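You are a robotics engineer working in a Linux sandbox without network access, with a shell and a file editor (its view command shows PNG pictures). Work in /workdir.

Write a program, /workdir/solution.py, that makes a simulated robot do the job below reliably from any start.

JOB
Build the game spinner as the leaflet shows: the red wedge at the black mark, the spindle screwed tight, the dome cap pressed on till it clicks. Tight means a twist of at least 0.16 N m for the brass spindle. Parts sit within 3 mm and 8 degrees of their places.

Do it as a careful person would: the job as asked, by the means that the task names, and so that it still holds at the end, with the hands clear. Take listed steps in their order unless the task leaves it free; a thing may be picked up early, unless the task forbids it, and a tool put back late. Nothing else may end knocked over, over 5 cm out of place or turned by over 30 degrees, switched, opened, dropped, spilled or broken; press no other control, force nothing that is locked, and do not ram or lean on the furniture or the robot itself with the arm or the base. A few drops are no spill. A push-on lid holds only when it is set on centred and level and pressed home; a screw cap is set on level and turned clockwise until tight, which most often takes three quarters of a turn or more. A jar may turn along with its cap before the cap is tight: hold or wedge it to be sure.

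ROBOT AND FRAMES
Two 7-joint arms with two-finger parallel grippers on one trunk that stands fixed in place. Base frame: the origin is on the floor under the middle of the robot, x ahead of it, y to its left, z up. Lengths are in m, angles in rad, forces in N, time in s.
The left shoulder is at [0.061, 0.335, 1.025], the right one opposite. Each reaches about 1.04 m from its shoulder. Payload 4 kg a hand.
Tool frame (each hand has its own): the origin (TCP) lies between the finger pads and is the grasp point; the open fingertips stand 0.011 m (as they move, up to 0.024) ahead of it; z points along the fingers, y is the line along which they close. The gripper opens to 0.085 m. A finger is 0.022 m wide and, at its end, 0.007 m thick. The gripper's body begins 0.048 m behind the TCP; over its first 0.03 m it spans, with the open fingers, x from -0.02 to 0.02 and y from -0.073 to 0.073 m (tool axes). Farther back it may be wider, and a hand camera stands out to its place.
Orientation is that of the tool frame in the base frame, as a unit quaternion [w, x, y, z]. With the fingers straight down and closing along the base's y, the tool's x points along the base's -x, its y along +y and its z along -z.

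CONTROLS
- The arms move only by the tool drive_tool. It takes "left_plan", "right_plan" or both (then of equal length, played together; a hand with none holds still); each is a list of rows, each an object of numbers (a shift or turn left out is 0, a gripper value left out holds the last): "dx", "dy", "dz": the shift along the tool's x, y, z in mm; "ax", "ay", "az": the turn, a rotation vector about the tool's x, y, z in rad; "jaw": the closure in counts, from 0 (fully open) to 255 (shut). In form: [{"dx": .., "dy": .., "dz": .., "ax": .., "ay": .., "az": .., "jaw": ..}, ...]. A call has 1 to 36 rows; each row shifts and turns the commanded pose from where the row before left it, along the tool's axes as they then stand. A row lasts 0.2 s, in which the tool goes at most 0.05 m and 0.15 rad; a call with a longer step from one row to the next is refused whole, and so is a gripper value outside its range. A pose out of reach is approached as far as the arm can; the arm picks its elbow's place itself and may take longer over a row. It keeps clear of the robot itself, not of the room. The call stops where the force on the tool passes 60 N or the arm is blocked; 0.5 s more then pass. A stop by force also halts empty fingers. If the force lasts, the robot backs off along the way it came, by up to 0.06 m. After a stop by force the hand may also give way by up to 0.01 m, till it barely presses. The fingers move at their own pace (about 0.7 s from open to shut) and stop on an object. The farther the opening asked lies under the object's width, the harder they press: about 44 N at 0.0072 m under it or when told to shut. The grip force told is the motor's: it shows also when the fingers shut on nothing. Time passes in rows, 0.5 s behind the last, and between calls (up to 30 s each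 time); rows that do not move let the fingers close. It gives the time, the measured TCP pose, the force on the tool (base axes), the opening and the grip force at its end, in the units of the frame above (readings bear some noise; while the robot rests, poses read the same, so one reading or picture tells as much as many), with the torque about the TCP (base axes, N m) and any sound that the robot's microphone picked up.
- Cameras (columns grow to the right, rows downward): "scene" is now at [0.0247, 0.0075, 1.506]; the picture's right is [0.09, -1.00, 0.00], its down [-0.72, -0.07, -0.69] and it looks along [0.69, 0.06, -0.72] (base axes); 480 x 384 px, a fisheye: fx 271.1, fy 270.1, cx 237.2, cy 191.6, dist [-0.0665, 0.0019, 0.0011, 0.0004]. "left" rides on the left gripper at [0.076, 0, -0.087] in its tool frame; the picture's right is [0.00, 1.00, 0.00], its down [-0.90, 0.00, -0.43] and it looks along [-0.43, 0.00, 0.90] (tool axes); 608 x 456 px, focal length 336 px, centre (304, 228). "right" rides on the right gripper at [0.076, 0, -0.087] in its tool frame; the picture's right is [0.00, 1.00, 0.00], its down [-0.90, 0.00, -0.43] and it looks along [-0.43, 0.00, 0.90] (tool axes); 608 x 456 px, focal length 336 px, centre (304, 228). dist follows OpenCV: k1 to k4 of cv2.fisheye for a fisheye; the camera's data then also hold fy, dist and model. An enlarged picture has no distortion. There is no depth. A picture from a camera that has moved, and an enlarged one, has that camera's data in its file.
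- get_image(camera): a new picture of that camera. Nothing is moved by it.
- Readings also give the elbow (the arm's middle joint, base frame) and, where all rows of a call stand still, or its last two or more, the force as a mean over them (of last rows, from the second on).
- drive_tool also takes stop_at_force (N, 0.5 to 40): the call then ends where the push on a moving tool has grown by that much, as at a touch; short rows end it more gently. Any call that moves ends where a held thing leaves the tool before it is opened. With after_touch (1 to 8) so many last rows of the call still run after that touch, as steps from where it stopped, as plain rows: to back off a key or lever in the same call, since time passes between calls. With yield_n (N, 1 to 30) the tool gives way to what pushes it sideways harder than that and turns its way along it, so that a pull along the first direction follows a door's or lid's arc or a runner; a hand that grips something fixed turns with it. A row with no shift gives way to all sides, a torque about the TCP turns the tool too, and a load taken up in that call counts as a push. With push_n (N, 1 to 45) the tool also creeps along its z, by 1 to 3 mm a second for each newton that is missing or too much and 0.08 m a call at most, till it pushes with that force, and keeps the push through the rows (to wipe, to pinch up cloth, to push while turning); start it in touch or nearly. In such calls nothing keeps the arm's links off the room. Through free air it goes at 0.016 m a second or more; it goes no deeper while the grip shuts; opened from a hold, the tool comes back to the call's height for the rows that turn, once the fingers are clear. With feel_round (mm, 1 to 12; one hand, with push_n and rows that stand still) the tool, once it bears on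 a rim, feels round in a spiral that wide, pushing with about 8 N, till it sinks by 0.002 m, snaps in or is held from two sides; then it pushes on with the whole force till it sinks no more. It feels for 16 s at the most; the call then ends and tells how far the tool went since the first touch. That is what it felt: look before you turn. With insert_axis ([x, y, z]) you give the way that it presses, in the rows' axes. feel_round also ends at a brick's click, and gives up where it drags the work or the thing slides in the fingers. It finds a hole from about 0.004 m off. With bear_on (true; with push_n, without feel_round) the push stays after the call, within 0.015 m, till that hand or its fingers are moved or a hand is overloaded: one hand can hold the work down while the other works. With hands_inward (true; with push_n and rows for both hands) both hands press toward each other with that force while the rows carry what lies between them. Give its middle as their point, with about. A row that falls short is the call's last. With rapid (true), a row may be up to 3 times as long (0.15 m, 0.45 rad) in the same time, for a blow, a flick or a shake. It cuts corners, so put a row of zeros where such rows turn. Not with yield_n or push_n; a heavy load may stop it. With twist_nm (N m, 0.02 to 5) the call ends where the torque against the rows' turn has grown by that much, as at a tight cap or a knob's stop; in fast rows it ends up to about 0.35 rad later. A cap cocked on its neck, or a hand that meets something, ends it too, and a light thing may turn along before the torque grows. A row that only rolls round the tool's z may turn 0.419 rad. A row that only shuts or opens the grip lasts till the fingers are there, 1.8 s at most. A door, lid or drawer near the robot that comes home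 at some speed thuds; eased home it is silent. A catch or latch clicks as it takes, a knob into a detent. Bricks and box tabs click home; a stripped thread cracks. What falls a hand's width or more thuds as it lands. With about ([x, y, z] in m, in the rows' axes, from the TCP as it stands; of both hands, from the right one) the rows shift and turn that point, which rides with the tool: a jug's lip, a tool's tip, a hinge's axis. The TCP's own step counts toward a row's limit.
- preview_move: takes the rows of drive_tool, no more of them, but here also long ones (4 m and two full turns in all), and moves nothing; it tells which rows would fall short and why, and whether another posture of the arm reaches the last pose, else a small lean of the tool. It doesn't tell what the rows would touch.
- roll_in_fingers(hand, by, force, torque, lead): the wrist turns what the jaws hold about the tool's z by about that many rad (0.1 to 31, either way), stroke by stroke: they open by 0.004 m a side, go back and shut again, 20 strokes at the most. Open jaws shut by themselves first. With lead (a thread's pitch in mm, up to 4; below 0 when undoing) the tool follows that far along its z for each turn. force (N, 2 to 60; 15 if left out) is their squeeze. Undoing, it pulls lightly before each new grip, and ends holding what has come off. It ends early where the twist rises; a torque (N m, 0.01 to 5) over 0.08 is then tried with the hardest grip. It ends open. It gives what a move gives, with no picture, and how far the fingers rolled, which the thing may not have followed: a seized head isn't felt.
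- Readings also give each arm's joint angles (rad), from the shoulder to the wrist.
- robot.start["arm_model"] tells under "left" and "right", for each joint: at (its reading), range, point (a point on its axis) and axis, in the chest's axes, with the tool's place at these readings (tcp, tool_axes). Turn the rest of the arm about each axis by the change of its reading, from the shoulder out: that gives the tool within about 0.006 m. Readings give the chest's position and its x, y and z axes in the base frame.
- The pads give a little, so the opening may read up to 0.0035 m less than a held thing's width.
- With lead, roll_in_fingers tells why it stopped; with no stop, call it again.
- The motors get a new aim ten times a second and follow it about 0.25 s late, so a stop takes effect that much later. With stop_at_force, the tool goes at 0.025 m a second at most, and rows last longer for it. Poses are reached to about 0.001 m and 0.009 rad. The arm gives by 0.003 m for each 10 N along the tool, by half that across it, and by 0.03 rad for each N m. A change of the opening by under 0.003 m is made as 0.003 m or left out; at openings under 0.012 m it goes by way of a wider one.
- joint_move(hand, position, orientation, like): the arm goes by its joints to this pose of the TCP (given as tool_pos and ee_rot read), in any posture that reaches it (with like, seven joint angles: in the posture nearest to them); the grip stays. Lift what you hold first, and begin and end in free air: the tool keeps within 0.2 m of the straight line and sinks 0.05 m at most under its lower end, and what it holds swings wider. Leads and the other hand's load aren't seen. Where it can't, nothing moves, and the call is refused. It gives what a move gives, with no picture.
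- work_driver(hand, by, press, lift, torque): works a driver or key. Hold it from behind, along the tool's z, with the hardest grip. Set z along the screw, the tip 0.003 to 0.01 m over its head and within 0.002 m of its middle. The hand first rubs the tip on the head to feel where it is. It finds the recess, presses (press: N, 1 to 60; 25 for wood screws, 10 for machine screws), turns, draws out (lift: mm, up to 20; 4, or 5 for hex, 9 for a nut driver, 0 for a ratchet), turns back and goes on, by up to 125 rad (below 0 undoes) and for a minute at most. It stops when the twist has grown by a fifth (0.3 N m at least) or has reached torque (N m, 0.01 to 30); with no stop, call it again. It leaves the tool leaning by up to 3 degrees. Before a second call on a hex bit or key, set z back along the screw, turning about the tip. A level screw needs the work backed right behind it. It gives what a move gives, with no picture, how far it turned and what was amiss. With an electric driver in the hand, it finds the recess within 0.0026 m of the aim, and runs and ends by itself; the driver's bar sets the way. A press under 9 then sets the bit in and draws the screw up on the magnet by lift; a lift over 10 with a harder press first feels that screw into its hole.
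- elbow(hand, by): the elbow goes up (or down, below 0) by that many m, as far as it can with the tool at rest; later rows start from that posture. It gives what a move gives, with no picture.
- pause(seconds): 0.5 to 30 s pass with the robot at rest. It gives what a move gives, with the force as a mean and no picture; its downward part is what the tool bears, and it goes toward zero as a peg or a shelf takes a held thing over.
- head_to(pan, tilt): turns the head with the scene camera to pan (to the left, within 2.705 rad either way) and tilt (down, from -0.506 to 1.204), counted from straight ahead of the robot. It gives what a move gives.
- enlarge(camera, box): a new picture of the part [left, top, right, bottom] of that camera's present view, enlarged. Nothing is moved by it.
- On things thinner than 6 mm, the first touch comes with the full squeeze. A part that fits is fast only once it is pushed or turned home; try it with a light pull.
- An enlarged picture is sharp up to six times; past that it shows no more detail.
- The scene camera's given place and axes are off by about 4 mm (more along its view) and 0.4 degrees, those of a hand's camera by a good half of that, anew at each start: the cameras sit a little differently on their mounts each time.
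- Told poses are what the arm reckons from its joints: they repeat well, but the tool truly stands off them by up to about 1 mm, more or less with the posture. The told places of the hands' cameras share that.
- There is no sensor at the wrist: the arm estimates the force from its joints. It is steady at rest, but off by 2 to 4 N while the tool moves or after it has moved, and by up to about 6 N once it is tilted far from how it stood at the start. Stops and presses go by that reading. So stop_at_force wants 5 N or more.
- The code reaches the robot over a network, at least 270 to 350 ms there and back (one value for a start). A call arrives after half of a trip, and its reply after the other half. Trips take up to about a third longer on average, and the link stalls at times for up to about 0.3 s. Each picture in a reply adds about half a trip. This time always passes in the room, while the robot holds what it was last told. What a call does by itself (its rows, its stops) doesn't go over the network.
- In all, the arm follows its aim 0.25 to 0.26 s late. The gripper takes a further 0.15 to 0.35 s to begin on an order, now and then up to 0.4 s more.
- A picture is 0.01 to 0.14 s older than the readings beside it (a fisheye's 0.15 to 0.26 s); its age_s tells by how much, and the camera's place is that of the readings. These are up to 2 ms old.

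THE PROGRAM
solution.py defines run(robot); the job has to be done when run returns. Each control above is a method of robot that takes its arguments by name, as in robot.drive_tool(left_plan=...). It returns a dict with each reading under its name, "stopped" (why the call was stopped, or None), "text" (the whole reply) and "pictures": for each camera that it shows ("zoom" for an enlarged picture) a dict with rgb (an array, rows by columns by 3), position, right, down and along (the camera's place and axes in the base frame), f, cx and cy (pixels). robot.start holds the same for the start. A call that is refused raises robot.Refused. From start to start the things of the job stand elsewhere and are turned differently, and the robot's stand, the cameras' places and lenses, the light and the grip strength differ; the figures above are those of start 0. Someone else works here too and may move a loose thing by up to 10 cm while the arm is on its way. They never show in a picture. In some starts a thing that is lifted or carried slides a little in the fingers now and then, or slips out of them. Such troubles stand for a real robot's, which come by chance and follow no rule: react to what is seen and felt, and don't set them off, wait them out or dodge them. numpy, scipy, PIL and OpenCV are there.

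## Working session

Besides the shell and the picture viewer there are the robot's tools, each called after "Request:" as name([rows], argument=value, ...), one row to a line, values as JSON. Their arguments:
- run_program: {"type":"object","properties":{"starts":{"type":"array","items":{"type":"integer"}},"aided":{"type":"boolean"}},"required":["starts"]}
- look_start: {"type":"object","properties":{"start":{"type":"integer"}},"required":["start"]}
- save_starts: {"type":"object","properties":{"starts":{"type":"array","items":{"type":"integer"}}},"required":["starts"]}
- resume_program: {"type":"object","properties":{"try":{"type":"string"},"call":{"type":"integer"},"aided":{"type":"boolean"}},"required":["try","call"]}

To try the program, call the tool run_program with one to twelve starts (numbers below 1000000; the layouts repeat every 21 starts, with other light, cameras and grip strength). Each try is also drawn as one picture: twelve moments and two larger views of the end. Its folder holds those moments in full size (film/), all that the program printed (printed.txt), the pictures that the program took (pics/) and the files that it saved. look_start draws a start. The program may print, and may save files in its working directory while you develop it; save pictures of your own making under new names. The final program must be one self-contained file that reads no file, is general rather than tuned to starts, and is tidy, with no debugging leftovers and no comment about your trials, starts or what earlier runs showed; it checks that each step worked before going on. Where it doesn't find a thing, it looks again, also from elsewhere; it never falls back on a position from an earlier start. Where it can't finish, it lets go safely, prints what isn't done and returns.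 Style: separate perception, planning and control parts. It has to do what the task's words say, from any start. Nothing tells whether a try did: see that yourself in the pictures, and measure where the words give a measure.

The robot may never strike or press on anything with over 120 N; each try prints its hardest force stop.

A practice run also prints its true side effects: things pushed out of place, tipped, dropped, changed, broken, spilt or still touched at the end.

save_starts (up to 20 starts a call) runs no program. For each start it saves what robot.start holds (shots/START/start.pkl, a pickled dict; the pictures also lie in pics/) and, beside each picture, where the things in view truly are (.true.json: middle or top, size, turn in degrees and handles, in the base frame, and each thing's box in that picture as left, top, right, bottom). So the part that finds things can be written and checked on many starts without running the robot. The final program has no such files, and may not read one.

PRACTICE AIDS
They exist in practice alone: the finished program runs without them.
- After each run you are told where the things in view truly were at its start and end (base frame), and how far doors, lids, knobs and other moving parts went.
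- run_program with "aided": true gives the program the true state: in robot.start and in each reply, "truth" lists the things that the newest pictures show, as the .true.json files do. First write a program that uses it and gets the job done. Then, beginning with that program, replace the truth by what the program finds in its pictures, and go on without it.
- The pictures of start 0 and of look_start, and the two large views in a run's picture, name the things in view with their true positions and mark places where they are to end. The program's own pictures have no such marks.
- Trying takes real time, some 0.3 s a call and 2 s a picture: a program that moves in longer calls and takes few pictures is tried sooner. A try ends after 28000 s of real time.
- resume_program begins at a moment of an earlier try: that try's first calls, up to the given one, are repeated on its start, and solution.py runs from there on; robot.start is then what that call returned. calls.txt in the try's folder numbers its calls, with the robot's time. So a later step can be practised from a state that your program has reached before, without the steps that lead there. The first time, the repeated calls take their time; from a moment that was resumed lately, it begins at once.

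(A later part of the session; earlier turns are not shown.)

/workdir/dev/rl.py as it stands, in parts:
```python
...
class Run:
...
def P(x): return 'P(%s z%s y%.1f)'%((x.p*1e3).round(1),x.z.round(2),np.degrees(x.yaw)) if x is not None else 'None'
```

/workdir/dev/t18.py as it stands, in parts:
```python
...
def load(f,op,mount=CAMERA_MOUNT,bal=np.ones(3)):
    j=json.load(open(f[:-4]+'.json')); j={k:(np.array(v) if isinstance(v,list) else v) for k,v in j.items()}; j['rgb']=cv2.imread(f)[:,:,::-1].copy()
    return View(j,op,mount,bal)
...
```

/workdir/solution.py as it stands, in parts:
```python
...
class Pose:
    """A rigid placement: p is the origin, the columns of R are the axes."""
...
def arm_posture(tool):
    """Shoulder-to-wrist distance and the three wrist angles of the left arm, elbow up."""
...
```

Request:
run_program(starts=[119])

```text
start 119: the program ran to its end; ended at 2355 s after 865 calls; force stops 0; side effects: none; picture: runs/029_start119/film.png
truly, at the start (base frame, m): spinner base middle [0.7, 0.366, 0.783], turned -91.0 degrees; red game wedge middle [0.695, 0.538, 0.774], turned -91.0 degrees; teal game wedge middle [0.795, 0.193, 0.774], turned -91.0 degrees; yellow game wedge middle [0.689, 0.098, 0.774], turned -91.0 degrees; purple game wedge middle [0.801, 0.633, 0.774], turned -91.0 degrees; green game wedge middle [0.794, 0.097, 0.774], turned -91.0 degrees; pink game wedge middle [0.69, 0.194, 0.774], turned -91.0 degrees; blue game wedge middle [0.8, 0.537, 0.774], turned -91.0 degrees; orange game wedge middle [0.696, 0.634, 0.774], turned -91.0 degrees; nylon bush middle [0.487, 0.311, 0.755], turned -174.0 degrees; spinner arrow middle [0.588, 0.59, 0.767], turned -91.0 degrees; top collar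 middle [0.452, 0.263, 0.754], turned -106.0 degrees; brass spindle middle [0.515, 0.303, 0.763], turned -176.0 degrees; dome cap middle [0.474, 0.084, 0.76], turned -42.0 degrees
truly, at the end (base frame, m): spinner base middle [0.7, 0.366, 0.783], turned -91.0 degrees; red game wedge middle [0.695, 0.538, 0.774], turned -91.0 degrees; teal game wedge middle [0.795, 0.193, 0.774], turned -91.0 degrees; yellow game wedge middle [0.689, 0.098, 0.774], turned -91.0 degrees; purple game wedge middle [0.752, 0.407, 0.796], turned -46.0 degrees; green game wedge middle [0.794, 0.097, 0.774], turned -91.0 degrees; pink game wedge middle [0.69, 0.194, 0.774], turned -91.0 degrees; blue game wedge middle [0.8, 0.537, 0.774], turned -91.0 degrees; brass spindle middle [0.71, 0.366, 0.825], turned 31.0 degrees; dome cap middle [0.474, 0.084, 0.76], turned -42.0 degrees; spinner leaflet middle [0.984, 0.37, 0.883], turned -90.0 degrees; spinner board middle [0.695, 0.366, 0.755], turned -91.0 degrees
dge measure: the arm did not get to its goal
402 yellow wedge measure: the arm did not get to its goal
408 yellow wedge locate: the yellow wedge was not found
Trying again: the yellow wedge was not found.
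429 yellow wedge measure: the arm did not get to its goal
437 yellow wedge measure: the arm did not get to its goal
445 yellow wedge measure: the arm did not get to its goal
453 yellow wedge measure: the arm did not get to its goal
461 yellow wedge measure: the arm did not get to its goal
472 yellow wedge measure: the arm did not get to its goal
516 yellow wedge measure: the arm did not get to its goal
522 yellow wedge locate: the yellow wedge was not found
Trying again: the yellow wedge was not found.
545 yellow wedge measure: the arm did not get to its goal
553 yellow wedge measure: the arm did not get to its goal
561 yellow wedge measure: the arm did not get to its goal
569 yellow wedge measure: the arm did not get to its goal
577 yellow wedge measure: the arm did not get to its goal
588 yellow wedge measure: the arm did not get to its goal
630 yellow wedge measure: the arm did not get to its goal
636 yellow wedge locate: the yellow wedge was not found
Trying again: the yellow wedge was not found.
657 yellow wedge measure: the arm did not get to its goal
665 yellow wedge measure: the arm did not get to its goal
673 yellow wedge measure: the arm did not get to its goal
681 yellow wedge measure: the arm did not get to its goal
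689 yellow wedge measure: the arm did not get to its goal
700 yellow wedge measure: the arm did not get to its goal
744 yellow wedge measure: the arm did not get to its goal
750 yellow wedge locate: the yellow wedge was not found
Trying again: the yellow wedge was not found.
772 yellow wedge measure: the arm did not get to its goal
780 yellow wedge measure: the arm did not get to its goal
788 yellow wedge measure: the arm did not get to its goal
796 yellow wedge measure: the arm did not get to its goal
804 yellow wedge measure: the arm did not get to its goal
815 yellow wedge measure: the arm did not get to its goal
858 yellow wedge measure: the arm did not get to its goal
864 yellow wedge locate: the yellow wedge was not found
Stopped: the yellow wedge was not found. Not done: fit the yellow wedge, fit the teal wedge, fit the red wedge, fit the orange wedge, fit the blue wedge, fit the pink wedge, fit the green wedge, fit the bush, fit the arrow, fit the collar, press on the dome cap, point the arrow, check the spinner.
cpu 300 s
```

```bash
cd /workdir/dev; cp final_v2.py ../solution.py; grep -n -A14 "==== yellow" ../runs/029_start119/events.txt | head -40 | cut -c1-260; cat > t20.py <<'E'
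from rl import *
np.set_printoptions(precision=2,suppress=True,linewidth=200)
r=Run('029')
n0=[n for n,name,a,b in r.calls if name=='fit_seated'][1]
print(n0)
for n in range(n0-1,n0+18):
    name,k,rep=r.replies[n]
    if 'left_tool_pos' in rep and name!='enlarge' and name!='get_image':
        w,x,y,z=rep['left_ee_rot']; p=Pose(rep['left_tool_pos'],Rotation.from_quat([x,y,z,w]).as_matrix())
        print(n,name,len(k.get('left_plan',[])),P(p),np.array(rep['left_joint angles']),np.array(arm_posture(p)),rep['stopped'],rep['left_elbow'])
E
python3 t20.py
```

```text
229: 205 ==== yellow wedge
230- 211   unfold [] -> None tool P([ 411.   355.8 1110.6] z[ 0.  0. -1.] y-179.7) open 26.5
231- 213 !! measure: the arm did not get to its goal
232- 215     sightings ['yellow wedge'] -> ([689.  98. 773.], [699. 117. 773.], [712.  93. 773.], [737.  78. 773.]) (1.7s)
233- 216     recognise_fallen ['yellow wedge'] -> (0.745, P([630.9  99.3 759.7] z[0. 0. 1.] y-0.7)) (0.3s)
234- 222   unfold [] -> None tool P([ 411.   356.1 1110.4] z[ 0.  0. -1.] y179.9) open 26.5
235- 224 !! measure: the arm did not get to its goal
236- 226     sightings ['yellow wedge'] -> ([689.  98. 773.], [692. 117. 773.], [651.  75. 773.], [744.  74. 773.]) (1.8s)
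237- 227     recognise_fallen ['yellow wedge'] -> (0.686, P([629.4  99.3 764.2] z[ 0.02 -0.04  1.  ] y-0.4)) (1.2s)
238- 228     recognise_fallen ['yellow wedge'] -> (0.623, P([630.6  99.4 759.7] z[0. 0. 1.] y-0.6)) (1.1s)
239- 229     recognise_fallen ['yellow wedge'] -> (0.085, P([796.1  50.  759.4] z[0. 0. 1.] y156.8)) (0.7s)
240- 235   unfold [] -> None tool P([ 410.8  356.4 1110.7] z[ 0.  0. -1.] y-179.7) open 26.5
241- 237 !! measure: the arm did not get to its goal
242- 243   unfold [] -> None tool P([ 410.7  356.1 1110.3] z[ 0.01 -0.   -1.  ] y-179.8) open 26.5
243- 245 !! measure: the arm did not get to its goal
--
268: 305 ==== yellow wedge
269- 307     sightings ['yellow wedge'] -> ([706. 326. 795.]) (0.5s)
270- 308     recognise_fallen ['yellow wedge'] -> (0.000, P([671.  278.9 781.6] z[0. 0. 1.] y52.0)) (1.0s)
271- 311     sightings ['yellow wedge'] -> ([689.  98. 773.], [693. 117. 773.], [683.  82. 773.], [742.  74. 773.], [653.  74. 773.]) (2.0s)
272- 312     recognise_fallen ['yellow wedge'] -> (0.634, P([629.3  99.1 764.8] z[ 0.02 -0.03  1.  ] y-0.3)) (1.2s)
273- 313     recognise_fallen ['yellow wedge'] -> (0.671, P([628.9  99.2 766.3] z[ 0.03 -0.04  1.  ] y-0.3)) (1.2s)
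274- 314     recognise_fallen ['yellow wedge'] -> (0.621, P([637.  100.1 732.9] z[-0.41 -0.1   0.91] y-0.7)) (1.1s)
275- 315     recognise_fallen ['yellow wedge'] -> (0.093, P([775.6  62.4 776.8] z[-0.18  0.11  0.98] y150.0)) (0.6s)
276- 316     recognise_fallen ['yellow wedge'] -> (0.666, P([628.8  99.1 766.5] z[ 0.03 -0.03  1.  ] y-0.3)) (1.1s)
277- 322   unfold [] -> None tool P([ 410.7  356.3 1111.2] z[ 0.  0. -1.] y180.0) open 26.5
278- 324 !! measure: the arm did not get to its goal
279- 330   unfold [] -> None tool P([ 410.2  356.2 1111. ] z[ 0.01 -0.   -1.  ] y-180.0) open 26.5
280- 332 !! measure: the arm did not get to its goal
281- 338   unfold [] -> None tool P([ 410.6  356.1 1111. ] z[ 0.01 -0.   -1.  ] y-180.0) open 26.5
282- 340 !! measure: the arm did not get to its goal
--
308: 408 ==== yellow wedge
309- 410     sightings ['yellow wedge'] -> ([741. 360. 795.]) (0.5s)
310- 411     recognise_fallen ['yellow wedge'] -> (0.000, P([790.  388.1 781.6] z[0. 0. 1.] y-148.6)) (0.9s)
311- 414     sightings ['yellow wedge'] -> ([689.  98. 773.], [692. 117. 773.], [710. 126. 773.], [683.  82. 773.], [742.  74. 773.], [652.  75. 773.], [739. 378. 795.]) (2.4s)
312- 415     recognise_fallen ['yellow wedge'] -> (0.640, P([628.7  99.5 766.1] z[ 0.03 -0.05  1.  ] y-0.4)) (1.3s)
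313- 416     recognise_fallen ['yellow wedge'] -> (0.644, P([628.8  99.4 765.5] z[ 0.03 -0.03  1.  ] y-0.4)) (1.3s)
314- 417     recognise_fallen ['yellow wedge'] -> (0.677, P([628.6  99.3 766.4] z[ 0.03 -0.03  1.  ] y-0.3)) (1.2s)
315- 418     recognise_fallen ['yellow wedge'] -> (0.664, P([628.5  99.4 766.3] z[ 0.03 -0.04  1.  ] y-0.4)) (1.2s)
172
173 drive_tool 8 P([704.5 401.2 971.5] z[ 0.02 -0.12 -0.99] y-82.9) [ 2.63 -1.17  1.67  0.7   1.11  1.77  1.21] [ 0.69 -0.13  1.55  1.61] None [0.4019, 0.5059, 1.1958]
175 drive_tool 11 P([783.3 593.8 893.1] z[ 0.18  0.42 -0.89] y-112.7) [ 2.64 -1.27  1.93  0.68  1.57  1.47  1.81] [0.69 0.43 1.15 2.03] None [0.418, 0.509, 1.1559]
177 drive_tool 21 P([806.7 633.4 827.1] z[ 0.36 -0.01 -0.93] y-1.0) [ 2.44 -1.42  1.74  0.55  1.28  1.26  0.19] [ 0.71 -0.19  1.06  0.53] None [0.3859, 0.5871, 1.0951]
179 drive_tool 6 P([752.  633.9 889.6] z[ 0.27 -0.   -0.96] y-1.0) [ 2.37 -1.3   1.73  0.67  1.25  1.41  0.13] [ 0.7  -0.13  1.18  0.51] None [0.3581, 0.6019, 1.145]
181 drive_tool 9 P([722.5 577.7 882.6] z[ 0.36  0.2  -0.91] y29.2) [ 2.26 -1.15  1.87  1.29  1.41  1.15 -0.91] [ 0.6   0.12  0.65 -0.27] None [0.3139, 0.614, 1.2041]
183 drive_tool 7 P([785.6 609.3 826.3] z[ 0.24  0.06 -0.97] y14.2) [ 2.5  -1.39  1.77  0.57  1.35  1.37 -0.17] [ 0.71 -0.03  1.14  0.14] None [0.399, 0.5661, 1.1059]
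185 drive_tool 2 P([785.8 609.2 826.6] z[ 0.23  0.05 -0.97] y14.3) [ 2.51 -1.4   1.77  0.54  1.34  1.38 -0.15] [ 0.71 -0.04  1.17  0.14] None [0.4011, 0.5629, 1.1051]
186 drive_tool 17 P([786.  609.3 794.7] z[ 0.23  0.06 -0.97] y14.3) [ 2.5  -1.43  1.78  0.58  1.36  1.33 -0.18] [ 0.71 -0.04  1.1   0.14] None [0.4001, 0.5701, 1.0889]
187 drive_tool 1 P([785.9 609.1 795.3] z[ 0.23  0.06 -0.97] y14.3) [ 2.5  -1.43  1.78  0.58  1.36  1.33 -0.18] [ 0.71 -0.04  1.1   0.14] None [0.4001, 0.5701, 1.0889]
188 drive_tool 3 P([786.4 609.8 810.5] z[ 0.23  0.05 -0.97] y14.3) [ 2.5  -1.41  1.77  0.56  1.35  1.36 -0.16] [ 0.71 -0.04  1.14  0.14] None [0.4011, 0.567, 1.097]
189 drive_tool 4 P([785.7 609.2 863.6] z[ 0.23  0.06 -0.97] y14.3) [ 2.54 -1.35  1.76  0.47  1.33  1.44 -0.11] [ 0.72 -0.04  1.26  0.13] None [0.404, 0.552, 1.1229]
```

```bash
cd /workdir/dev; sed -i 's/range(n0-1,n0+18)/range(196,238)/' t20.py; python3 t20.py; cat >> t20.py <<'E'
print(r.replies[0][2]['left_joint angles'], r.replies[0][2]['left_tool_pos'])
for k in ('left',):
    am=r.replies[0][2]['arm_model'][k]; print(am)
E
python3 t20.py | tail -2 | cut -c1-2500
```

```text
172
196 drive_tool 9 P([753.9 410.6 821.7] z[ 0.12  0.21 -0.97] y59.7) [ 2.73 -1.27  1.97  0.93  1.34  1.42 -1.5 ] [ 0.66  0.23  1.07 -1.12] stopped in row 8 (left hand): the force on the tool changed by as much as was asked; the commanded pose now lies on the row's line, as far along as the tool got [0.432, 0.4789, 1.155]
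197 drive_tool 3 P([755.5 409.8 816.9] z[ 0.12  0.19 -0.98] y57.4) [ 2.72 -1.28  1.96  0.92  1.33  1.42 -1.45] [ 0.66  0.21  1.07 -1.06] stopped in row 3 (left hand): it sank and bears again, or is held from two sides; the commanded pose is now the measured one [0.432, 0.4818, 1.1501]
198 drive_tool 1 P([755.5 409.7 816.8] z[ 0.12  0.19 -0.97] y57.3) [ 2.72 -1.28  1.96  0.92  1.33  1.42 -1.45] [ 0.66  0.21  1.07 -1.06] None [0.432, 0.4818, 1.1501]
199 drive_tool 5 P([755.8 410.  850.5] z[ 0.12  0.19 -0.97] y57.3) [ 2.73 -1.24  1.94  0.89  1.31  1.47 -1.41] [ 0.67  0.2   1.14 -1.05] None [0.429, 0.4758, 1.166]
202 drive_tool 5 P([734.7 381.4 919.4] z[ 0.07  0.11 -0.99] y57.1) [ 2.76 -1.17  1.87  0.79  1.2   1.62 -1.35] [ 0.68  0.11  1.35 -1.  ] None [0.422, 0.462, 1.1951]
204 drive_tool 13 P([748.7 413.  923.9] z[ 0.08 -0.15 -0.98] y117.1) [ 2.67 -1.21  1.85  0.59  0.99  1.62 -2.16] [ 0.7  -0.17  1.48 -1.84] None [0.415, 0.4959, 1.1781]
206 drive_tool 12 P([702.1 135.9 902.1] z[ 0.02 -0.04 -1.  ] y117.2) [ 3.06 -1.27  1.66  0.77  1.28  1.68 -2.75] [ 0.69 -0.04  1.39 -2.32] None [0.4591, 0.3499, 1.156]
207 drive_tool 5 P([702.5 137.5 910.5] z[ 0.03 -0.04 -1.  ] y117.7) [ 3.06 -1.24  1.69  0.76  1.24  1.68 -2.74] [ 0.69 -0.04  1.4  -2.33] None [0.4559, 0.3489, 1.1651]
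208 drive_tool 5 P([702.4 136.8 910.1] z[ 0.03 -0.04 -1.  ] y117.7) [ 3.06 -1.26  1.66  0.76  1.27  1.69 -2.75] [ 0.69 -0.04  1.4  -2.33] None [0.4579, 0.3491, 1.161]
209 drive_tool 5 P([702.4 138.3 916.4] z[ 0.03 -0.05 -1.  ] y117.7) [ 3.06 -1.24  1.7   0.75  1.23  1.68 -2.73] [ 0.69 -0.04  1.41 -2.33] None [0.4549, 0.349, 1.1689]
210 drive_tool 15 P([703.2 140.4 926.9] z[ 0.03 -0.05 -1.  ] y118.1) [ 3.06 -1.22  1.69  0.74  1.23  1.69 -2.74] [ 0.69 -0.04  1.42 -2.33] None [0.4531, 0.35, 1.1751]
211 joint_move 0 P([ 411.   355.8 1110.6] z[ 0.  0. -1.] y-179.7) [ 1.94 -0.54  1.37  1.59  0.54  1.66  2.59] [ 0.53  0.    1.49 -3.09] None [0.146, 0.5239, 1.3879]
212 drive_tool 36 P([665.1 113.4 919.6] z[ 0.01 -0.02 -1.  ] y87.7) [ 3.06 -1.25  1.58  0.89  1.3   1.74 -2.37] [ 0.67 -0.02  1.37 -1.87] None [0.4572, 0.3489, 1.1631]
213 drive_tool 5 P([664.6 114.3 927.6] z[ 0.01 -0.03 -1.  ] y87.9) [ 3.06 -1.24  1.58  0.89  1.3   1.74 -2.37] [ 0.67 -0.02  1.38 -1.87] None [0.455, 0.3511, 1.168]
214 drive_tool 5 P([689.1 146.5 996.3] z[ 0.   -0.13 -0.99] y87.9) [ 3.05 -1.18  1.53  0.63  1.24  1.83 -2.15] [ 0.7  -0.13  1.6  -1.77] None [0.4449, 0.3519, 1.1932]
217 drive_tool 6 P([689.6 139.4 983.3] z[-0.   -0.12 -0.99] y87.9) [ 3.06 -1.18  1.58  0.65  1.22  1.8  -2.17] [ 0.7  -0.12  1.57 -1.78] None [0.4461, 0.349, 1.1909]
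218 drive_tool 5 P([689.8 142.6 999.7] z[ 0.01 -0.13 -0.99] y88.9) [ 3.06 -1.16  1.58  0.62  1.21  1.82 -2.17] [ 0.7  -0.12  1.6  -1.8 ] None [0.4431, 0.3471, 1.1991]
219 drive_tool 6 P([690.5 138.7 989.2] z[ 0.01 -0.12 -0.99] y88.8) [ 3.06 -1.17  1.58  0.66  1.22  1.8  -2.19] [ 0.7  -0.11  1.57 -1.8 ] None [0.4438, 0.3501, 1.195]
220 drive_tool 5 P([ 690.2  143.7 1011.1] z[ 0.03 -0.13 -0.99] y89.6) [ 3.05 -1.14  1.57  0.64  1.21  1.81 -2.19] [ 0.7  -0.12  1.59 -1.81] None [0.4391, 0.3509, 1.2068]
221 drive_tool 5 P([ 690.8  145.2 1015.6] z[ 0.03 -0.13 -0.99] y89.8) [ 3.06 -1.13  1.57  0.62  1.21  1.82 -2.18] [ 0.7  -0.12  1.61 -1.81] None [0.4381, 0.3488, 1.209]
222 joint_move 0 P([ 411.   356.1 1110.4] z[ 0.  0. -1.] y179.9) [ 1.94 -0.54  1.37  1.58  0.53  1.66  2.6 ] [ 0.53  0.    1.49 -3.08] None [0.146, 0.5232, 1.389]
223 drive_tool 36 P([661.7 113.  920.9] z[ 0.   -0.03 -1.  ] y62.3) [ 3.06 -1.24  1.59  0.9   1.28  1.74 -1.93] [ 0.67 -0.02  1.37 -1.42] None [0.456, 0.351, 1.166]
224 drive_tool 5 P([662.3 113.9 928.5] z[ 0.   -0.03 -1.  ] y62.7) [ 3.06 -1.2   1.69  0.88  1.19  1.7  -1.9 ] [ 0.67 -0.02  1.39 -1.43] None [0.4489, 0.3479, 1.1849]
225 drive_tool 32 P([ 657.3  136.3 1014.2] z[ 0.12  0.05 -0.99] y-157.1) [ 3.05 -1.1   1.53  0.91  1.34  1.84  1.9 ] [0.67 0.09 1.43 2.37] None [0.4321, 0.3531, 1.2201]
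230 drive_tool 7 P([665.4 130.7 991.5] z[ 0.1   0.03 -0.99] y-157.0) [ 3.06 -1.13  1.57  0.88  1.32  1.8   1.92] [0.67 0.06 1.42 2.38] None [0.4379, 0.3489, 1.209]
231 drive_tool 4 P([666.2 131.3 996. ] z[ 0.1   0.03 -0.99] y-156.5) [ 3.07 -1.13  1.57  0.87  1.32  1.81  1.92] [0.67 0.06 1.44 2.37] None [0.4371, 0.347, 1.2099]
232 drive_tool 6 P([668.2 131.3 990.4] z[ 0.1   0.03 -0.99] y-156.5) [ 3.06 -1.14  1.57  0.88  1.33  1.8   1.91] [0.67 0.06 1.42 2.37] None [0.4391, 0.3489, 1.2067]
233 drive_tool 4 P([668.5 132.8 996.6] z[ 0.1   0.03 -0.99] y-155.9) [ 3.06 -1.13  1.57  0.87  1.32  1.8   1.91] [0.67 0.06 1.43 2.37] None [0.4368, 0.3489, 1.2111]
234 drive_tool 7 P([ 668.8  133.2 1000.4] z[ 0.1   0.03 -0.99] y-156.0) [ 3.06 -1.12  1.57  0.85  1.32  1.81  1.92] [0.68 0.06 1.44 2.37] None [0.436, 0.347, 1.212]
235 joint_move 0 P([ 410.8  356.4 1110.7] z[ 0.  0. -1.] y-179.7) [ 1.94 -0.54  1.38  1.58  0.53  1.66  2.6 ] [ 0.53  0.    1.49 -3.09] None [0.1438, 0.5222, 1.3899]
236 drive_tool 14 P([671.4 126.3 921. ] z[ 0.02  0.   -1.  ] y-159.1) [ 3.06 -1.23  1.64  0.88  1.27  1.72  1.97] [0.67 0.01 1.38 2.44] None [0.453, 0.3512, 1.1731]
237 drive_tool 5 P([672.  127.3 928.6] z[ 0.02 -0.   -1.  ] y-159.1) [ 3.06 -1.2   1.69  0.86  1.22  1.71  1.99] [0.67 0.01 1.39 2.45] None [0.4489, 0.349, 1.185]
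[1.927, -0.515, 1.396, 1.583, 0.51, 1.644, 2.627] [0.4106, 0.3562, 1.111]
{'at': [1.92667, -0.51557, 1.39626, 1.58354, 0.50894, 1.64445, 2.62707], 'range': [[-3.05433, 3.05433], [-2.19911, 2.19911], [-3.05433, 3.05433], [0.03491, 2.53073], [-3.05433, 3.05433], [-2.04204, 2.04204], [-3.05433, 3.05433]], 'point': [[0.06, 0.33, -0.1284], [0.065, 0.3281, 0.0], [0.1072, 0.4231, 0.183], [0.1404, 0.5156, 0.3692], [0.3184, 0.4086, 0.3878], [0.4103, 0.3565, 0.3957], [0.4103, 0.3563, 0.2282]], 'axis': [[0.0, 0.0, -1.0], [0.9373, -0.3485, 0.0], [0.1718, 0.4621, 0.87], [0.4613, 0.7426, -0.4855], [0.8682, -0.4906, 0.0745], [0.4919, 0.8706, 0.0004], [0.001, -0.0001, -1.0]], 'slides': [False, False, False, False, False, False, False], 'tcp': [0.4105, 0.3563, 0.0862], 'tool_axes': [[-1.0, -0.0002, -0.001], [-0.0002, 1.0, -0.0001], [0.001, -0.0001, -1.0]]}
```

```bash
cd /workdir; ls shots | head -50 | tr '\n' ' '; cat > dev/t21.py <<'E'
import pickle,glob,numpy as np
np.set_printoptions(precision=2,suppress=True,linewidth=200)
for s in sorted(int(x.split('/')[-1]) for x in glob.glob('/workdir/shots/*') if x.split('/')[-1].isdigit()):
    r=pickle.load(open('/workdir/shots/%d/start.pkl'%s,'rb'))
    print(s,np.array(r['left_joint angles']),np.array(r['left_tool_pos']),np.array(r['left_elbow']),'| R',np.array(r['right_joint angles']),np.array(r['right_tool_pos']))
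for f in sorted(glob.glob('/workdir/runs/*/log.pkl')):
    try: L=pickle.load(open(f,'rb'))
    except Exception as e: continue
    try:
        r=L[0][3]; q=np.array([e[3]['left_joint angles'] for e in L if isinstance(e[3],dict) and 'left_joint angles' in e[3]])
        print(f.split('/')[-2],np.array(r['left_joint angles']),'min',q.min(0),'max',q.max(0))
    except Exception as e: print(f,'?')
E
python3 dev/t21.py
```

```text
0 1 10 11 12 13 14 15 16 17 18 19 2 20 21 22 23 24 25 26 27 28 29 3 30 31 32 33 34 35 36 37 38 39 4 5 6 7 8 9 0 [ 0.22  0.28  0.59  1.41 -0.15  1.5  -2.78] [0.47 0.42 1.09] [0.18 0.31 1.43] | R [ 0.78  0.31  0.01  1.3  -0.    1.53  2.37] [ 0.38 -0.02  1.1 ]
1 [-0.18  0.32  0.6   1.3  -0.18  1.57 -2.38] [0.43 0.57 1.11] [0.19 0.36 1.42] | R [ 0.85  0.39  0.01  1.25 -0.    1.5   2.3 ] [0.37 0.03 1.08]
2 [-0.05  0.27  0.61  1.38 -0.15  1.53 -2.49] [0.43 0.53 1.11] [0.17 0.34 1.43] | R [ 0.18  0.47  0.9   1.24 -0.36  1.59 -2.49] [ 0.51 -0.49  1.09]
3 [ 0.35  0.26  0.83  1.47 -0.19  1.5  -2.66] [0.45 0.44 1.1 ] [0.17 0.3  1.43] | R [ 0.8   0.33  0.02  1.37 -0.01  1.44  2.36] [ 0.38 -0.01  1.07]
4 [ 0.65  0.53  1.44  1.63 -0.53  1.45 -2.3 ] [0.45 0.43 1.03] [0.24 0.21 1.38] | R [ 0.87  0.41  0.03  1.3  -0.01  1.43  2.29] [0.37 0.03 1.06]
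5 [ 0.12  0.49  0.8   1.46 -0.35  1.34 -2.45] [0.5  0.5  1.01] [0.26 0.31 1.39] | R [ 0.69  0.31 -0.1   1.48  0.03  1.35  2.36] [ 0.37 -0.03  1.05]
6 [ 0.27  0.12  0.76  1.55 -0.08  1.5  -2.65] [0.4  0.46 1.11] [0.12 0.32 1.44] | R [ 0.59  0.28 -0.19  1.52  0.06  1.34  2.36] [ 0.37 -0.05  1.05]
7 [ 0.21  0.58  0.88  1.35 -0.44  1.41 -2.48] [0.54 0.47 1.01] [0.29 0.29 1.37] | R [ 0.87  0.41  0.03  1.22 -0.01  1.51  2.29] [0.37 0.03 1.08]
8 [ 0.17  0.2   0.65  1.51 -0.12  1.47 -2.66] [0.43 0.46 1.1 ] [0.15 0.32 1.44] | R [ 0.8   0.34  0.01  1.38 -0.    1.42  2.35] [ 0.38 -0.01  1.07]
9 [ 0.45  0.26  1.01  1.48 -0.22  1.52 -2.58] [0.44 0.45 1.1 ] [0.17 0.29 1.43] | R [ 0.91  0.45  0.05  1.28 -0.02  1.41  2.27] [0.37 0.05 1.04]
10 [-0.12  0.07  0.39  1.57 -0.03  1.5  -2.62] [0.37 0.49 1.11] [0.09 0.34 1.44] | R [ 0.23  0.48  0.92  1.23 -0.37  1.6  -2.53] [ 0.51 -0.47  1.1 ]
11 [ 0.25  0.22  0.72  1.45 -0.14  1.53 -2.67] [0.44 0.45 1.11] [0.15 0.31 1.43] | R [ 0.74  0.33 -0.05  1.45  0.02  1.37  2.35] [ 0.38 -0.02  1.05]
12 [ 0.46  0.3   1.04  1.46 -0.26  1.52 -2.58] [0.45 0.44 1.1 ] [0.18 0.28 1.43] | R [ 0.85  0.36  0.06  1.37 -0.02  1.41  2.35] [0.38 0.   1.06]
13 [-0.21  0.48  0.53  1.41 -0.25  1.31 -2.39] [0.48 0.58 1.  ] [0.25 0.38 1.4 ] | R [ 0.75  0.33 -0.04  1.44  0.02  1.37  2.35] [ 0.38 -0.02  1.05]
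14 [-0.24  0.46  0.51  1.38 -0.22  1.36 -2.38] [0.47 0.59 1.02] [0.24 0.38 1.4 ] | R [ 0.85  0.39  0.02  1.24 -0.01  1.51  2.31] [0.38 0.02 1.09]
15 [ 0.04  0.29  0.67  1.35 -0.18  1.56 -2.53] [0.45 0.51 1.11] [0.19 0.33 1.43] | R [ 0.63  0.29 -0.14  1.51  0.04  1.35  2.37] [ 0.37 -0.05  1.05]
16 [-0.12  0.13  0.4   1.87 -0.05  1.16 -2.6 ] [0.37 0.48 1.01] [0.11 0.34 1.44] | R [ 0.81  0.38 -0.    1.42  0.    1.34  2.33] [0.38 0.01 1.03]
17 [ 0.12  0.41  0.75  1.51 -0.29  1.32 -2.48] [0.48 0.5  1.02] [0.23 0.32 1.41] | R [ 0.83  0.41 -0.    1.41  0.    1.32  2.31] [0.38 0.02 1.02]
18 [ 0.59  0.42  1.17  1.49 -0.39  1.48 -2.56] [0.48 0.41 1.07] [0.21 0.24 1.41] | R [ 0.81  0.38  0.    1.46 -0.    1.3   2.33] [0.38 0.   1.02]
19 [-0.03  0.53  0.77  1.31 -0.37  1.44 -2.37] [0.51 0.56 1.03] [0.28 0.34 1.38] | R [ 0.82  0.41 -0.01  1.44  0.    1.3   2.31] [0.38 0.02 1.02]
20 [ 0.05  0.53  0.79  1.37 -0.37  1.39 -2.41] [0.51 0.53 1.02] [0.28 0.33 1.39] | R [ 0.84  0.36  0.04  1.29 -0.02  1.49  2.34] [0.38 0.01 1.08]
21 [ 0.14  0.27  0.52  1.43 -0.13  1.47 -2.77] [0.47 0.43 1.09] [0.17 0.32 1.43] | R [ 0.73  0.34 -0.06  1.5   0.02  1.3   2.34] [ 0.38 -0.02  1.03]
22 [-0.07  0.21  0.5   1.43 -0.1   1.53 -2.58] [0.42 0.5  1.11] [0.15 0.34 1.43] | R [ 0.82  0.39 -0.01  1.39  0.    1.36  2.31] [0.38 0.02 1.04]
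23 [-0.02  0.2   0.37  1.5  -0.07  1.45 -2.75] [0.44 0.45 1.09] [0.15 0.34 1.44] | R [ 0.74  0.33 -0.05  1.42  0.02  1.4   2.35] [ 0.37 -0.02  1.06]
24 [ 0.04  0.57  0.78  1.31 -0.4   1.41 -2.42] [0.53 0.53 1.01] [0.29 0.33 1.38] | R [ 0.17  0.47  0.86  1.26 -0.35  1.56 -2.5 ] [ 0.51 -0.49  1.08]
25 [ 0.17  0.33  0.87  1.34 -0.26  1.58 -2.47] [0.45 0.51 1.11] [0.2  0.31 1.42] | R [0.81 0.36 0.   1.29 0.   1.49 2.33] [0.38 0.01 1.08]
26 [ 0.52  0.4   1.04  1.64 -0.36  1.31 -2.55] [0.47 0.42 1.02] [0.21 0.25 1.41] | R [ 0.78  0.35 -0.02  1.37  0.01  1.43  2.34] [ 0.38 -0.01  1.07]
27 [-0.12  0.42  0.59  1.33 -0.23  1.46 -2.44] [0.48 0.55 1.06] [0.23 0.36 1.41] | R [ 0.43  0.46 -0.28  1.4   0.13  1.31  2.43] [ 0.46 -0.06  1.01]
28 [-0.07  0.25  0.59  1.49 -0.14  1.44 -2.48] [0.42 0.53 1.08] [0.17 0.34 1.43] | R [0.78 0.33 0.   1.39 0.   1.43 2.36] [ 0.38 -0.02  1.07]
29 [ 0.43  0.34  0.87  1.48 -0.26  1.45 -2.69] [0.48 0.41 1.07] [0.19 0.28 1.42] | R [ 0.88  0.38  0.08  1.25 -0.03  1.51  2.33] [0.38 0.02 1.08]
30 [-0.26  0.44  0.52  1.37 -0.22  1.38 -2.36] [0.46 0.6  1.03] [0.23 0.38 1.4 ] | R [ 0.86  0.39  0.04  1.27 -0.01  1.48  2.32] [0.38 0.02 1.08]
31 [-0.13  0.13  0.45  1.51 -0.06  1.51 -2.57] [0.38 0.51 1.11] [0.12 0.34 1.44] | R [ 0.91  0.44  0.07  1.34 -0.03  1.36  2.3 ] [0.37 0.04 1.03]
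32 [-0.95  0.61 -1.64  1.54  0.61  1.63  2.48] [0.43 0.33 1.09] [0.19 0.53 1.37] | R [ 0.66  0.31 -0.13  1.52  0.04  1.31  2.35] [ 0.37 -0.04  1.03]
33 [ 0.07  0.38  0.61  1.48 -0.22  1.36 -2.58] [0.48 0.48 1.04] [0.22 0.33 1.42] | R [ 0.68  0.31 -0.09  1.53  0.03  1.3   2.36] [ 0.37 -0.04  1.03]
34 [ 0.29  0.24  0.76  1.47 -0.16  1.5  -2.67] [0.44 0.44 1.1 ] [0.16 0.31 1.43] | R [ 0.9   0.4   0.08  1.21 -0.03  1.53  2.32] [0.37 0.03 1.09]
35 [-0.08  0.3   0.6   1.44 -0.17  1.45 -2.46] [0.44 0.54 1.08] [0.19 0.35 1.43] | R [0.84 0.41 0.   1.4  0.   1.33 2.3 ] [0.38 0.02 1.02]
36 [-0.1   0.51  0.67  1.37 -0.32  1.37 -2.37] [0.49 0.57 1.01] [0.27 0.36 1.39] | R [ 0.78  0.31  0.01  1.33 -0.    1.5   2.37] [ 0.38 -0.02  1.09]
37 [-0.01  0.13  0.33  1.51 -0.04  1.51 -2.81] [0.42 0.43 1.11] [0.12 0.34 1.44] | R [ 0.82  0.41 -0.01  1.47  0.01  1.26  2.31] [0.38 0.02 1.  ]
38 [ 0.21  0.32  0.63  1.46 -0.19  1.43 -2.72] [0.48 0.43 1.07] [0.19 0.31 1.42] | R [ 0.77  0.38 -0.06  1.41  0.02  1.35  2.31] [0.38 0.   1.04]
39 [ 0.52  0.39  1.01  1.53 -0.33  1.41 -2.62] [0.48 0.4  1.05] [0.21 0.26 1.41] | R [ 0.83  0.35  0.03  1.25 -0.01  1.54  2.35] [0.38 0.   1.1 ]
007_start0 [ 0.22  0.28  0.59  1.41 -0.15  1.5  -2.78] min [-0.38  0.28 -0.89  0.74 -0.51  0.99 -2.78] max [0.22 1.   0.59 1.41 0.54 1.93 2.62]
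007_start12 [ 0.46  0.3   1.04  1.46 -0.26  1.52 -2.58] min [-0.38  0.3  -0.72  1.   -0.74  0.92 -2.58] max [0.46 0.85 1.04 1.49 0.39 1.8  2.66]
007_start16 [-0.12  0.13  0.4   1.87 -0.05  1.16 -2.6 ] min [-0.73  0.13 -1.37  1.19 -0.36  0.8  -2.6 ] max [0.03 0.92 0.4  1.87 0.78 1.83 2.39]
007_start19 [-0.03  0.53  0.77  1.31 -0.37  1.44 -2.37] min [-0.45  0.52 -0.87  1.   -0.62  0.92 -2.43] max [0.2  0.88 0.77 1.5  0.5  1.81 2.61]
007_start20 [ 0.05  0.53  0.79  1.37 -0.37  1.39 -2.41] min [-0.23  0.53 -0.61  0.62 -0.66  1.08 -2.52] max [0.15 1.02 0.79 1.37 0.37 1.96 2.72]
007_start7 [ 0.21  0.58  0.88  1.35 -0.44  1.41 -2.48] min [-0.36  0.53 -0.75  0.92 -0.71  0.96 -2.48] max [0.25 0.89 0.88 1.43 0.42 1.84 2.65]
008_start0 [ 0.22  0.28  0.59  1.41 -0.15  1.5  -2.78] min [-0.73  0.28 -0.66  0.49 -1.51  0.1  -2.78] max [0.69 1.14 0.68 2.32 0.82 1.87 2.47]
009_start0 [ 0.22  0.28  0.59  1.41 -0.15  1.5  -2.78] min [-0.28  0.28 -0.62  0.84 -0.33  0.84 -2.78] max [0.42 1.07 0.59 1.54 0.56 1.5  2.82]
010_start0 [-0.28  1.07 -0.59  0.95  0.56  1.24  2.78] min [-0.29  0.91 -0.59  0.88 -0.1   1.15 -0.19] max [-0.03  1.07  0.11  0.99  0.56  1.33  2.79]
011_start0 [-0.03  0.99  0.1   0.99 -0.1   1.15 -0.18] min [-0.21  0.96 -0.41  0.84 -0.1   1.15 -0.18] max [-0.03  1.04  0.1   0.99  0.36  1.38  1.93]
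012_start0 [-0.03  0.91  0.11  0.88 -0.1   1.33 -0.19] min [-0.42  0.25 -0.36  0.14 -0.6   0.42 -2.82] max [0.78 1.24 0.74 2.24 0.3  1.79 1.47]
013_start0 [-0.03  0.91  0.11  0.88 -0.1   1.33 -0.19] min [-0.44  0.26 -0.37  0.04 -0.64  0.43 -2.83] max [0.81 1.27 0.8  2.24 0.31 1.84 1.49]
014_start0 [ 0.22  0.28  0.59  1.41 -0.15  1.5  -2.78] min [-0.73  0.28 -1.03  0.27 -0.93  0.38 -2.78] max [0.23 1.29 0.59 2.02 0.92 1.72 2.58]
015_start0 [ 0.22  0.28  0.59  1.41 -0.15  1.5  -2.78] min [-0.68  0.14 -1.17  0.26 -0.55  0.55 -2.78] max [0.58 1.28 0.61 2.21 1.38 1.71 2.66]
015_start12 [ 0.46  0.3   1.04  1.46 -0.26  1.52 -2.58] min [-0.74  0.01 -1.19  0.32 -0.71  0.41 -2.71] max [0.69 1.41 1.04 2.22 1.55 1.73 2.75]
015_start16 [-0.12  0.13  0.4   1.87 -0.05  1.16 -2.6 ] min [-1.5  -0.25 -1.7   0.35 -2.01 -1.32 -3.03] max [0.47 1.61 1.13 2.53 1.47 1.71 2.88]
015_start7 [ 0.21  0.58  0.88  1.35 -0.44  1.41 -2.48] min [-0.78  0.04 -0.91  0.36 -0.65  0.37 -2.74] max [1.36 1.23 0.9  2.09 1.11 1.69 2.79]
016_start56 [ 0.42  0.26  0.98  1.56 -0.22  1.43 -2.57] min [-0.93  0.14 -1.09  0.14 -0.94  0.59 -2.57] max [0.5  1.34 0.98 2.   0.93 1.96 2.56]
016_start58 [-0.13  0.51  0.61  1.36 -0.29  1.36 -2.4 ] min [-0.68 -0.17 -0.81  0.5  -0.51  0.82 -2.4 ] max [0.59 1.23 0.68 1.98 0.73 1.59 2.87]
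016_start61 [ 0.23  0.26  0.56  1.43 -0.13  1.49 -2.82] min [-0.77  0.01 -1.29  0.3  -0.62  0.59 -2.82] max [0.78 1.24 0.56 2.11 1.11 1.74 2.46]
016_start62 [ 0.16  0.28  0.55  1.41 -0.14  1.5  -2.76] min [-0.62  0.19 -0.98  0.02 -1.2   0.12 -2.76] max [1.12 1.41 0.79 2.17 0.98 2.   2.4 ]
018_start43 [ 0.1   0.16  0.63  1.56 -0.09  1.46 -2.61] min [-3.06 -1.26 -2.52  0.03 -1.63  0.35 -2.62] max [0.61 1.45 0.9  2.42 0.73 2.01 2.86]
018_start44 [ 0.26  0.25  0.69  1.47 -0.16  1.48 -2.71] min [-0.74  0.07 -1.22  0.1  -0.67  0.48 -2.71] max [0.74 1.44 0.69 2.08 1.03 2.06 2.71]
018_start45 [-0.01  0.13  0.52  1.52 -0.07  1.51 -2.62] min [-0.81  0.02 -0.87  0.31 -0.79  0.51 -2.62] max [0.57 1.33 0.81 2.15 0.75 1.91 2.7 ]
018_start46 [ 0.18  0.37  0.85  1.43 -0.28  1.47 -2.48] min [-1.05 -0.09 -1.44  0.44 -0.63  0.36 -2.63] max [1.1  1.54 0.87 2.37 1.15 1.84 2.87]
018_start47 [ 0.23  0.26  0.88  1.42 -0.2   1.55 -2.5 ] min [-0.88  0.01 -0.92  0.27 -1.22  0.57 -2.5 ] max [0.98 1.27 0.88 2.12 0.8  1.93 2.46]
018_start50 [-0.02  0.55  0.72  1.31 -0.36  1.41 -2.42] min [-0.67  0.08 -1.04  0.09 -0.71  0.47 -2.42] max [0.92 1.36 0.72 2.18 1.14 2.04 2.74]
018_start59 [ 0.3   0.26  0.91  1.45 -0.21  1.53 -2.54] min [-0.93  0.13 -1.    0.11 -0.69  0.35 -2.54] max [0.84 1.39 0.91 2.03 1.08 1.97 2.47]
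018_start79 [ 0.07  0.19  0.57  1.48 -0.1   1.5  -2.64] min [-0.74 -0.16 -0.81  0.56 -0.71  0.36 -2.64] max [0.62 1.25 1.01 2.37 0.72 1.71 2.87]
019_start59 [-0.36  1.02 -0.78  0.6   0.52  1.65  1.51] min [-0.38  0.77 -0.8   0.11  0.06  1.18 -2.09] max [ 0.03  1.11 -0.04  1.13  0.65  1.99  1.64]
020_start48 [ 0.24  0.19  0.76  1.55 -0.13  1.46 -2.61] min [-2.01 -0.41 -2.21  0.02 -1.64  0.29 -2.85] max [1.25 1.35 1.55 2.25 1.38 1.95 2.62]
020_start51 [-0.3   0.41  0.52  1.33 -0.2   1.45 -2.33] min [-2.98 -0.94 -2.68  0.02 -0.73  0.79 -2.92] max [0.61 1.4  1.09 2.29 1.37 1.93 2.87]
020_start52 [-0.11  0.49  0.71  1.28 -0.31  1.48 -2.35] min [-2.92 -1.08 -2.56  0.02 -1.32  0.58 -2.88] max [3.04 1.48 2.52 2.3  1.57 1.94 2.99]
021_start53 [ 0.28  0.45  0.86  1.4  -0.34  1.45 -2.57] min [-0.9   0.15 -1.32  0.05 -0.83  0.38 -2.73] max [0.44 1.41 0.86 2.04 1.36 2.02 2.81]
021_start54 [ 0.22  0.16  0.79  1.55 -0.11  1.48 -2.58] min [-1.63 -0.25 -2.4   0.44 -0.87  0.32 -2.69] max [0.73 1.25 0.9  2.21 1.21 1.8  2.67]
022_start53 [-0.2   0.98 -0.34  0.87  0.28  1.33  1.63] min [-0.59  0.45 -0.87  0.03 -0.64  0.52 -2.42] max [0.44 1.32 0.41 2.03 0.76 2.01 2.23]
023_start53 [-0.2   0.98 -0.34  0.87  0.28  1.33  1.63] min [-0.37  0.44 -0.74  0.2  -0.35  0.51 -2.15] max [0.42 1.33 0.49 2.04 0.67 1.69 2.23]
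024_start84 [-0.02  0.33  0.63  1.41 -0.19  1.47 -2.5 ] min [-0.63  0.18 -0.97  0.36 -1.06  0.36 -2.5 ] max [0.75 1.26 0.79 2.16 1.08 1.68 2.57]
024_start90 [ 0.13  0.13  0.46  1.54 -0.06  1.48 -2.81] min [-1.35  0.08 -1.72  0.16 -0.48 -0.04 -2.81] max [0.54 1.23 0.5  2.25 1.3  2.03 2.44]
024_start91 [ 0.58  0.36  1.22  1.53 -0.34  1.49 -2.49] min [-0.98  0.03 -1.26  0.1  -0.79  0.32 -2.49] max [0.58 1.33 1.22 2.31 1.29 2.05 2.76]
024_start93 [-0.07  0.55  0.58  1.28 -0.29  1.4  -2.51] min [-3.06 -1.63 -2.54  0.54 -1.28  0.47 -2.51] max [1.02 1.17 0.8  2.22 0.71 1.77 2.96]
024_start94 [-0.11  0.3   0.56  1.38 -0.16  1.5  -2.48] min [-0.94  0.02 -1.48  0.39 -0.87  0.54 -2.7 ] max [0.83 1.51 0.86 2.4  1.72 1.91 2.69]
024_start95 [-0.03  0.62  0.75  1.19 -0.41  1.47 -2.42] min [-0.81  0.14 -1.1   0.22 -0.77  0.58 -2.42] max [0.69 1.4  0.75 2.05 0.94 1.66 2.59]
029_start119 [ 1.93 -0.52  1.4   1.58  0.51  1.64  2.63] min [ 1.22 -1.5   0.96  0.35  0.07  0.95 -3.06] max [ 3.07 -0.1   2.64  2.15  2.04  2.05  2.63]
```

Request:
save_starts(starts=[5000,5001,5002,5003,5004,5005,5006,5007,5008,5009,5010,5011,5012,5013,5014,5015,5016,5017,5018,5019])

```text
shots/5000: start.pkl, pics/000_scene.true.json, pics/000_right.true.json, pics/000_left.true.json
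shots/5001: start.pkl, pics/000_scene.true.json, pics/000_right.true.json, pics/000_left.true.json
shots/5002: start.pkl, pics/000_scene.true.json, pics/000_right.true.json, pics/000_left.true.json
shots/5003: start.pkl, pics/000_scene.true.json, pics/000_right.true.json, pics/000_left.true.json
shots/5004: start.pkl, pics/000_scene.true.json, pics/000_right.true.json, pics/000_left.true.json
shots/5005: start.pkl, pics/000_scene.true.json, pics/000_right.true.json, pics/000_left.true.json
shots/5006: start.pkl, pics/000_scene.true.json, pics/000_right.true.json, pics/000_left.true.json
shots/5007: start.pkl, pics/000_scene.true.json, pics/000_right.true.json, pics/000_left.true.json
shots/5008: start.pkl, pics/000_scene.true.json, pics/000_right.true.json, pics/000_left.true.json
shots/5009: start.pkl, pics/000_scene.true.json, pics/000_right.true.json, pics/000_left.true.json
shots/5010: start.pkl, pics/000_scene.true.json, pics/000_right.true.json, pics/000_left.true.json
shots/5011: start.pkl, pics/000_scene.true.json, pics/000_right.true.json, pics/000_left.true.json
shots/5012: start.pkl, pics/000_scene.true.json, pics/000_right.true.json, pics/000_left.true.json
shots/5013: start.pkl, pics/000_scene.true.json, pics/000_right.true.json, pics/000_left.true.json
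shots/5014: start.pkl, pics/000_scene.true.json, pics/000_right.true.json, pics/000_left.true.json
shots/5015: start.pkl, pics/000_scene.true.json, pics/000_right.true.json, pics/000_left.true.json
shots/5016: start.pkl, pics/000_scene.true.json, pics/000_right.true.json, pics/000_left.true.json
shots/5017: start.pkl, pics/000_scene.true.json, pics/000_right.true.json, pics/000_left.true.json
shots/5018: start.pkl, pics/000_scene.true.json, pics/000_right.true.json, pics/000_left.true.json
shots/5019: start.pkl, pics/000_scene.true.json, pics/000_right.true.json, pics/000_left.true.json
```

```bash
cd /workdir; grep -l "unfold" runs/*/events.txt | while read f; do echo $f $(grep -c "  unfold" $f) refused $(grep -c "refused" $f); done; grep -h "refused" runs/*/events.txt | cut -c1-250 | sort | uniq -c | head; cat dev/mk.sh; cat dev/sub.py
```

```text
runs/018_start43/events.txt 1 refused 0
runs/024_start90/events.txt 1 refused 0
runs/024_start93/events.txt 1 refused 0
runs/029_start119/events.txt 52 refused 0
      1   44 !! find_base: drive_tool was refused: row 1 steps farther than a row can; nothing moved
#!/bin/bash
cd /workdir/dev
python3 - "$@" <<'PY'
import sys
parts=[open(f'src/{n}.py').read().strip('\n') for n in 'a_head b_shapes c_parts k_kin d_fit e_find f_plan m_arm p_job'.split()]
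parts+=[open(f).read().strip('\n') for f in sys.argv[1:]]
open('../solution.py','w').write('\n\n\n'.join(parts)+'\n')
PY
python3 -m py_compile ../solution.py
def sub(f,*pairs):
    f=f if '/' in f else '/workdir/dev/src/'+f
    s=open(f).read()
    for p in pairs:
        if len(p)==2:
            assert s.count(p[0])==1,(f,p[0],s.count(p[0])); s=s.replace(p[0],p[1])
        else:
            a=s.index(p[0]); b=s.index(p[1],a) if p[1] else len(s); s=s[:a]+p[2]+s[b:]
    open(f,'w').write(s)
```

Request:
save_starts(starts=[5020,5021,5022,5023,5024,5025,5026,5027,5028,5029,5030,5031,5032,5033,5034,5035,5036,5037,5038,5039])

```text
shots/5020: start.pkl, pics/000_scene.true.json, pics/000_right.true.json, pics/000_left.true.json
shots/5021: start.pkl, pics/000_scene.true.json, pics/000_right.true.json, pics/000_left.true.json
shots/5022: start.pkl, pics/000_scene.true.json, pics/000_right.true.json, pics/000_left.true.json
shots/5023: start.pkl, pics/000_scene.true.json, pics/000_right.true.json, pics/000_left.true.json
shots/5024: start.pkl, pics/000_scene.true.json, pics/000_right.true.json, pics/000_left.true.json
shots/5025: start.pkl, pics/000_scene.true.json, pics/000_right.true.json, pics/000_left.true.json
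shots/5026: start.pkl, pics/000_scene.true.json, pics/000_right.true.json, pics/000_left.true.json
shots/5027: start.pkl, pics/000_scene.true.json, pics/000_right.true.json, pics/000_left.true.json
shots/5028: start.pkl, pics/000_scene.true.json, pics/000_right.true.json, pics/000_left.true.json
shots/5029: start.pkl, pics/000_scene.true.json, pics/000_right.true.json, pics/000_left.true.json
shots/5030: start.pkl, pics/000_scene.true.json, pics/000_right.true.json, pics/000_left.true.json
shots/5031: start.pkl, pics/000_scene.true.json, pics/000_right.true.json, pics/000_left.true.json
shots/5032: start.pkl, pics/000_scene.true.json, pics/000_right.true.json, pics/000_left.true.json
shots/5033: start.pkl, pics/000_scene.true.json, pics/000_right.true.json, pics/000_left.true.json
shots/5034: start.pkl, pics/000_scene.true.json, pics/000_right.true.json, pics/000_left.true.json
shots/5035: start.pkl, pics/000_scene.true.json, pics/000_right.true.json, pics/000_left.true.json
shots/5036: start.pkl, pics/000_scene.true.json, pics/000_right.true.json, pics/000_left.true.json
shots/5037: start.pkl, pics/000_scene.true.json, pics/000_right.true.json, pics/000_left.true.json
shots/5038: start.pkl, pics/000_scene.true.json, pics/000_right.true.json, pics/000_left.true.json
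shots/5039: start.pkl, pics/000_scene.true.json, pics/000_right.true.json, pics/000_left.true.json
```

Request:
save_starts(starts=[5040,5041,5042,5043,5044,5045,5046,5047,5048,5049,5050,5051,5052,5053,5054,5055,5056,5057,5058,5059])

```text
shots/5040: start.pkl, pics/000_scene.true.json, pics/000_right.true.json, pics/000_left.true.json
shots/5041: start.pkl, pics/000_scene.true.json, pics/000_right.true.json, pics/000_left.true.json
shots/5042: start.pkl, pics/000_scene.true.json, pics/000_right.true.json, pics/000_left.true.json
shots/5043: start.pkl, pics/000_scene.true.json, pics/000_right.true.json, pics/000_left.true.json
shots/5044: start.pkl, pics/000_scene.true.json, pics/000_right.true.json, pics/000_left.true.json
shots/5045: start.pkl, pics/000_scene.true.json, pics/000_right.true.json, pics/000_left.true.json
shots/5046: start.pkl, pics/000_scene.true.json, pics/000_right.true.json, pics/000_left.true.json
shots/5047: start.pkl, pics/000_scene.true.json, pics/000_right.true.json, pics/000_left.true.json
shots/5048: start.pkl, pics/000_scene.true.json, pics/000_right.true.json, pics/000_left.true.json
shots/5049: start.pkl, pics/000_scene.true.json, pics/000_right.true.json, pics/000_left.true.json
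shots/5050: start.pkl, pics/000_scene.true.json, pics/000_right.true.json, pics/000_left.true.json
shots/5051: start.pkl, pics/000_scene.true.json, pics/000_right.true.json, pics/000_left.true.json
shots/5052: start.pkl, pics/000_scene.true.json, pics/000_right.true.json, pics/000_left.true.json
shots/5053: start.pkl, pics/000_scene.true.json, pics/000_right.true.json, pics/000_left.true.json
shots/5054: start.pkl, pics/000_scene.true.json, pics/000_right.true.json, pics/000_left.true.json
shots/5055: start.pkl, pics/000_scene.true.json, pics/000_right.true.json, pics/000_left.true.json
shots/5056: start.pkl, pics/000_scene.true.json, pics/000_right.true.json, pics/000_left.true.json
shots/5057: start.pkl, pics/000_scene.true.json, pics/000_right.true.json, pics/000_left.true.json
shots/5058: start.pkl, pics/000_scene.true.json, pics/000_right.true.json, pics/000_left.true.json
shots/5059: start.pkl, pics/000_scene.true.json, pics/000_right.true.json, pics/000_left.true.json
```

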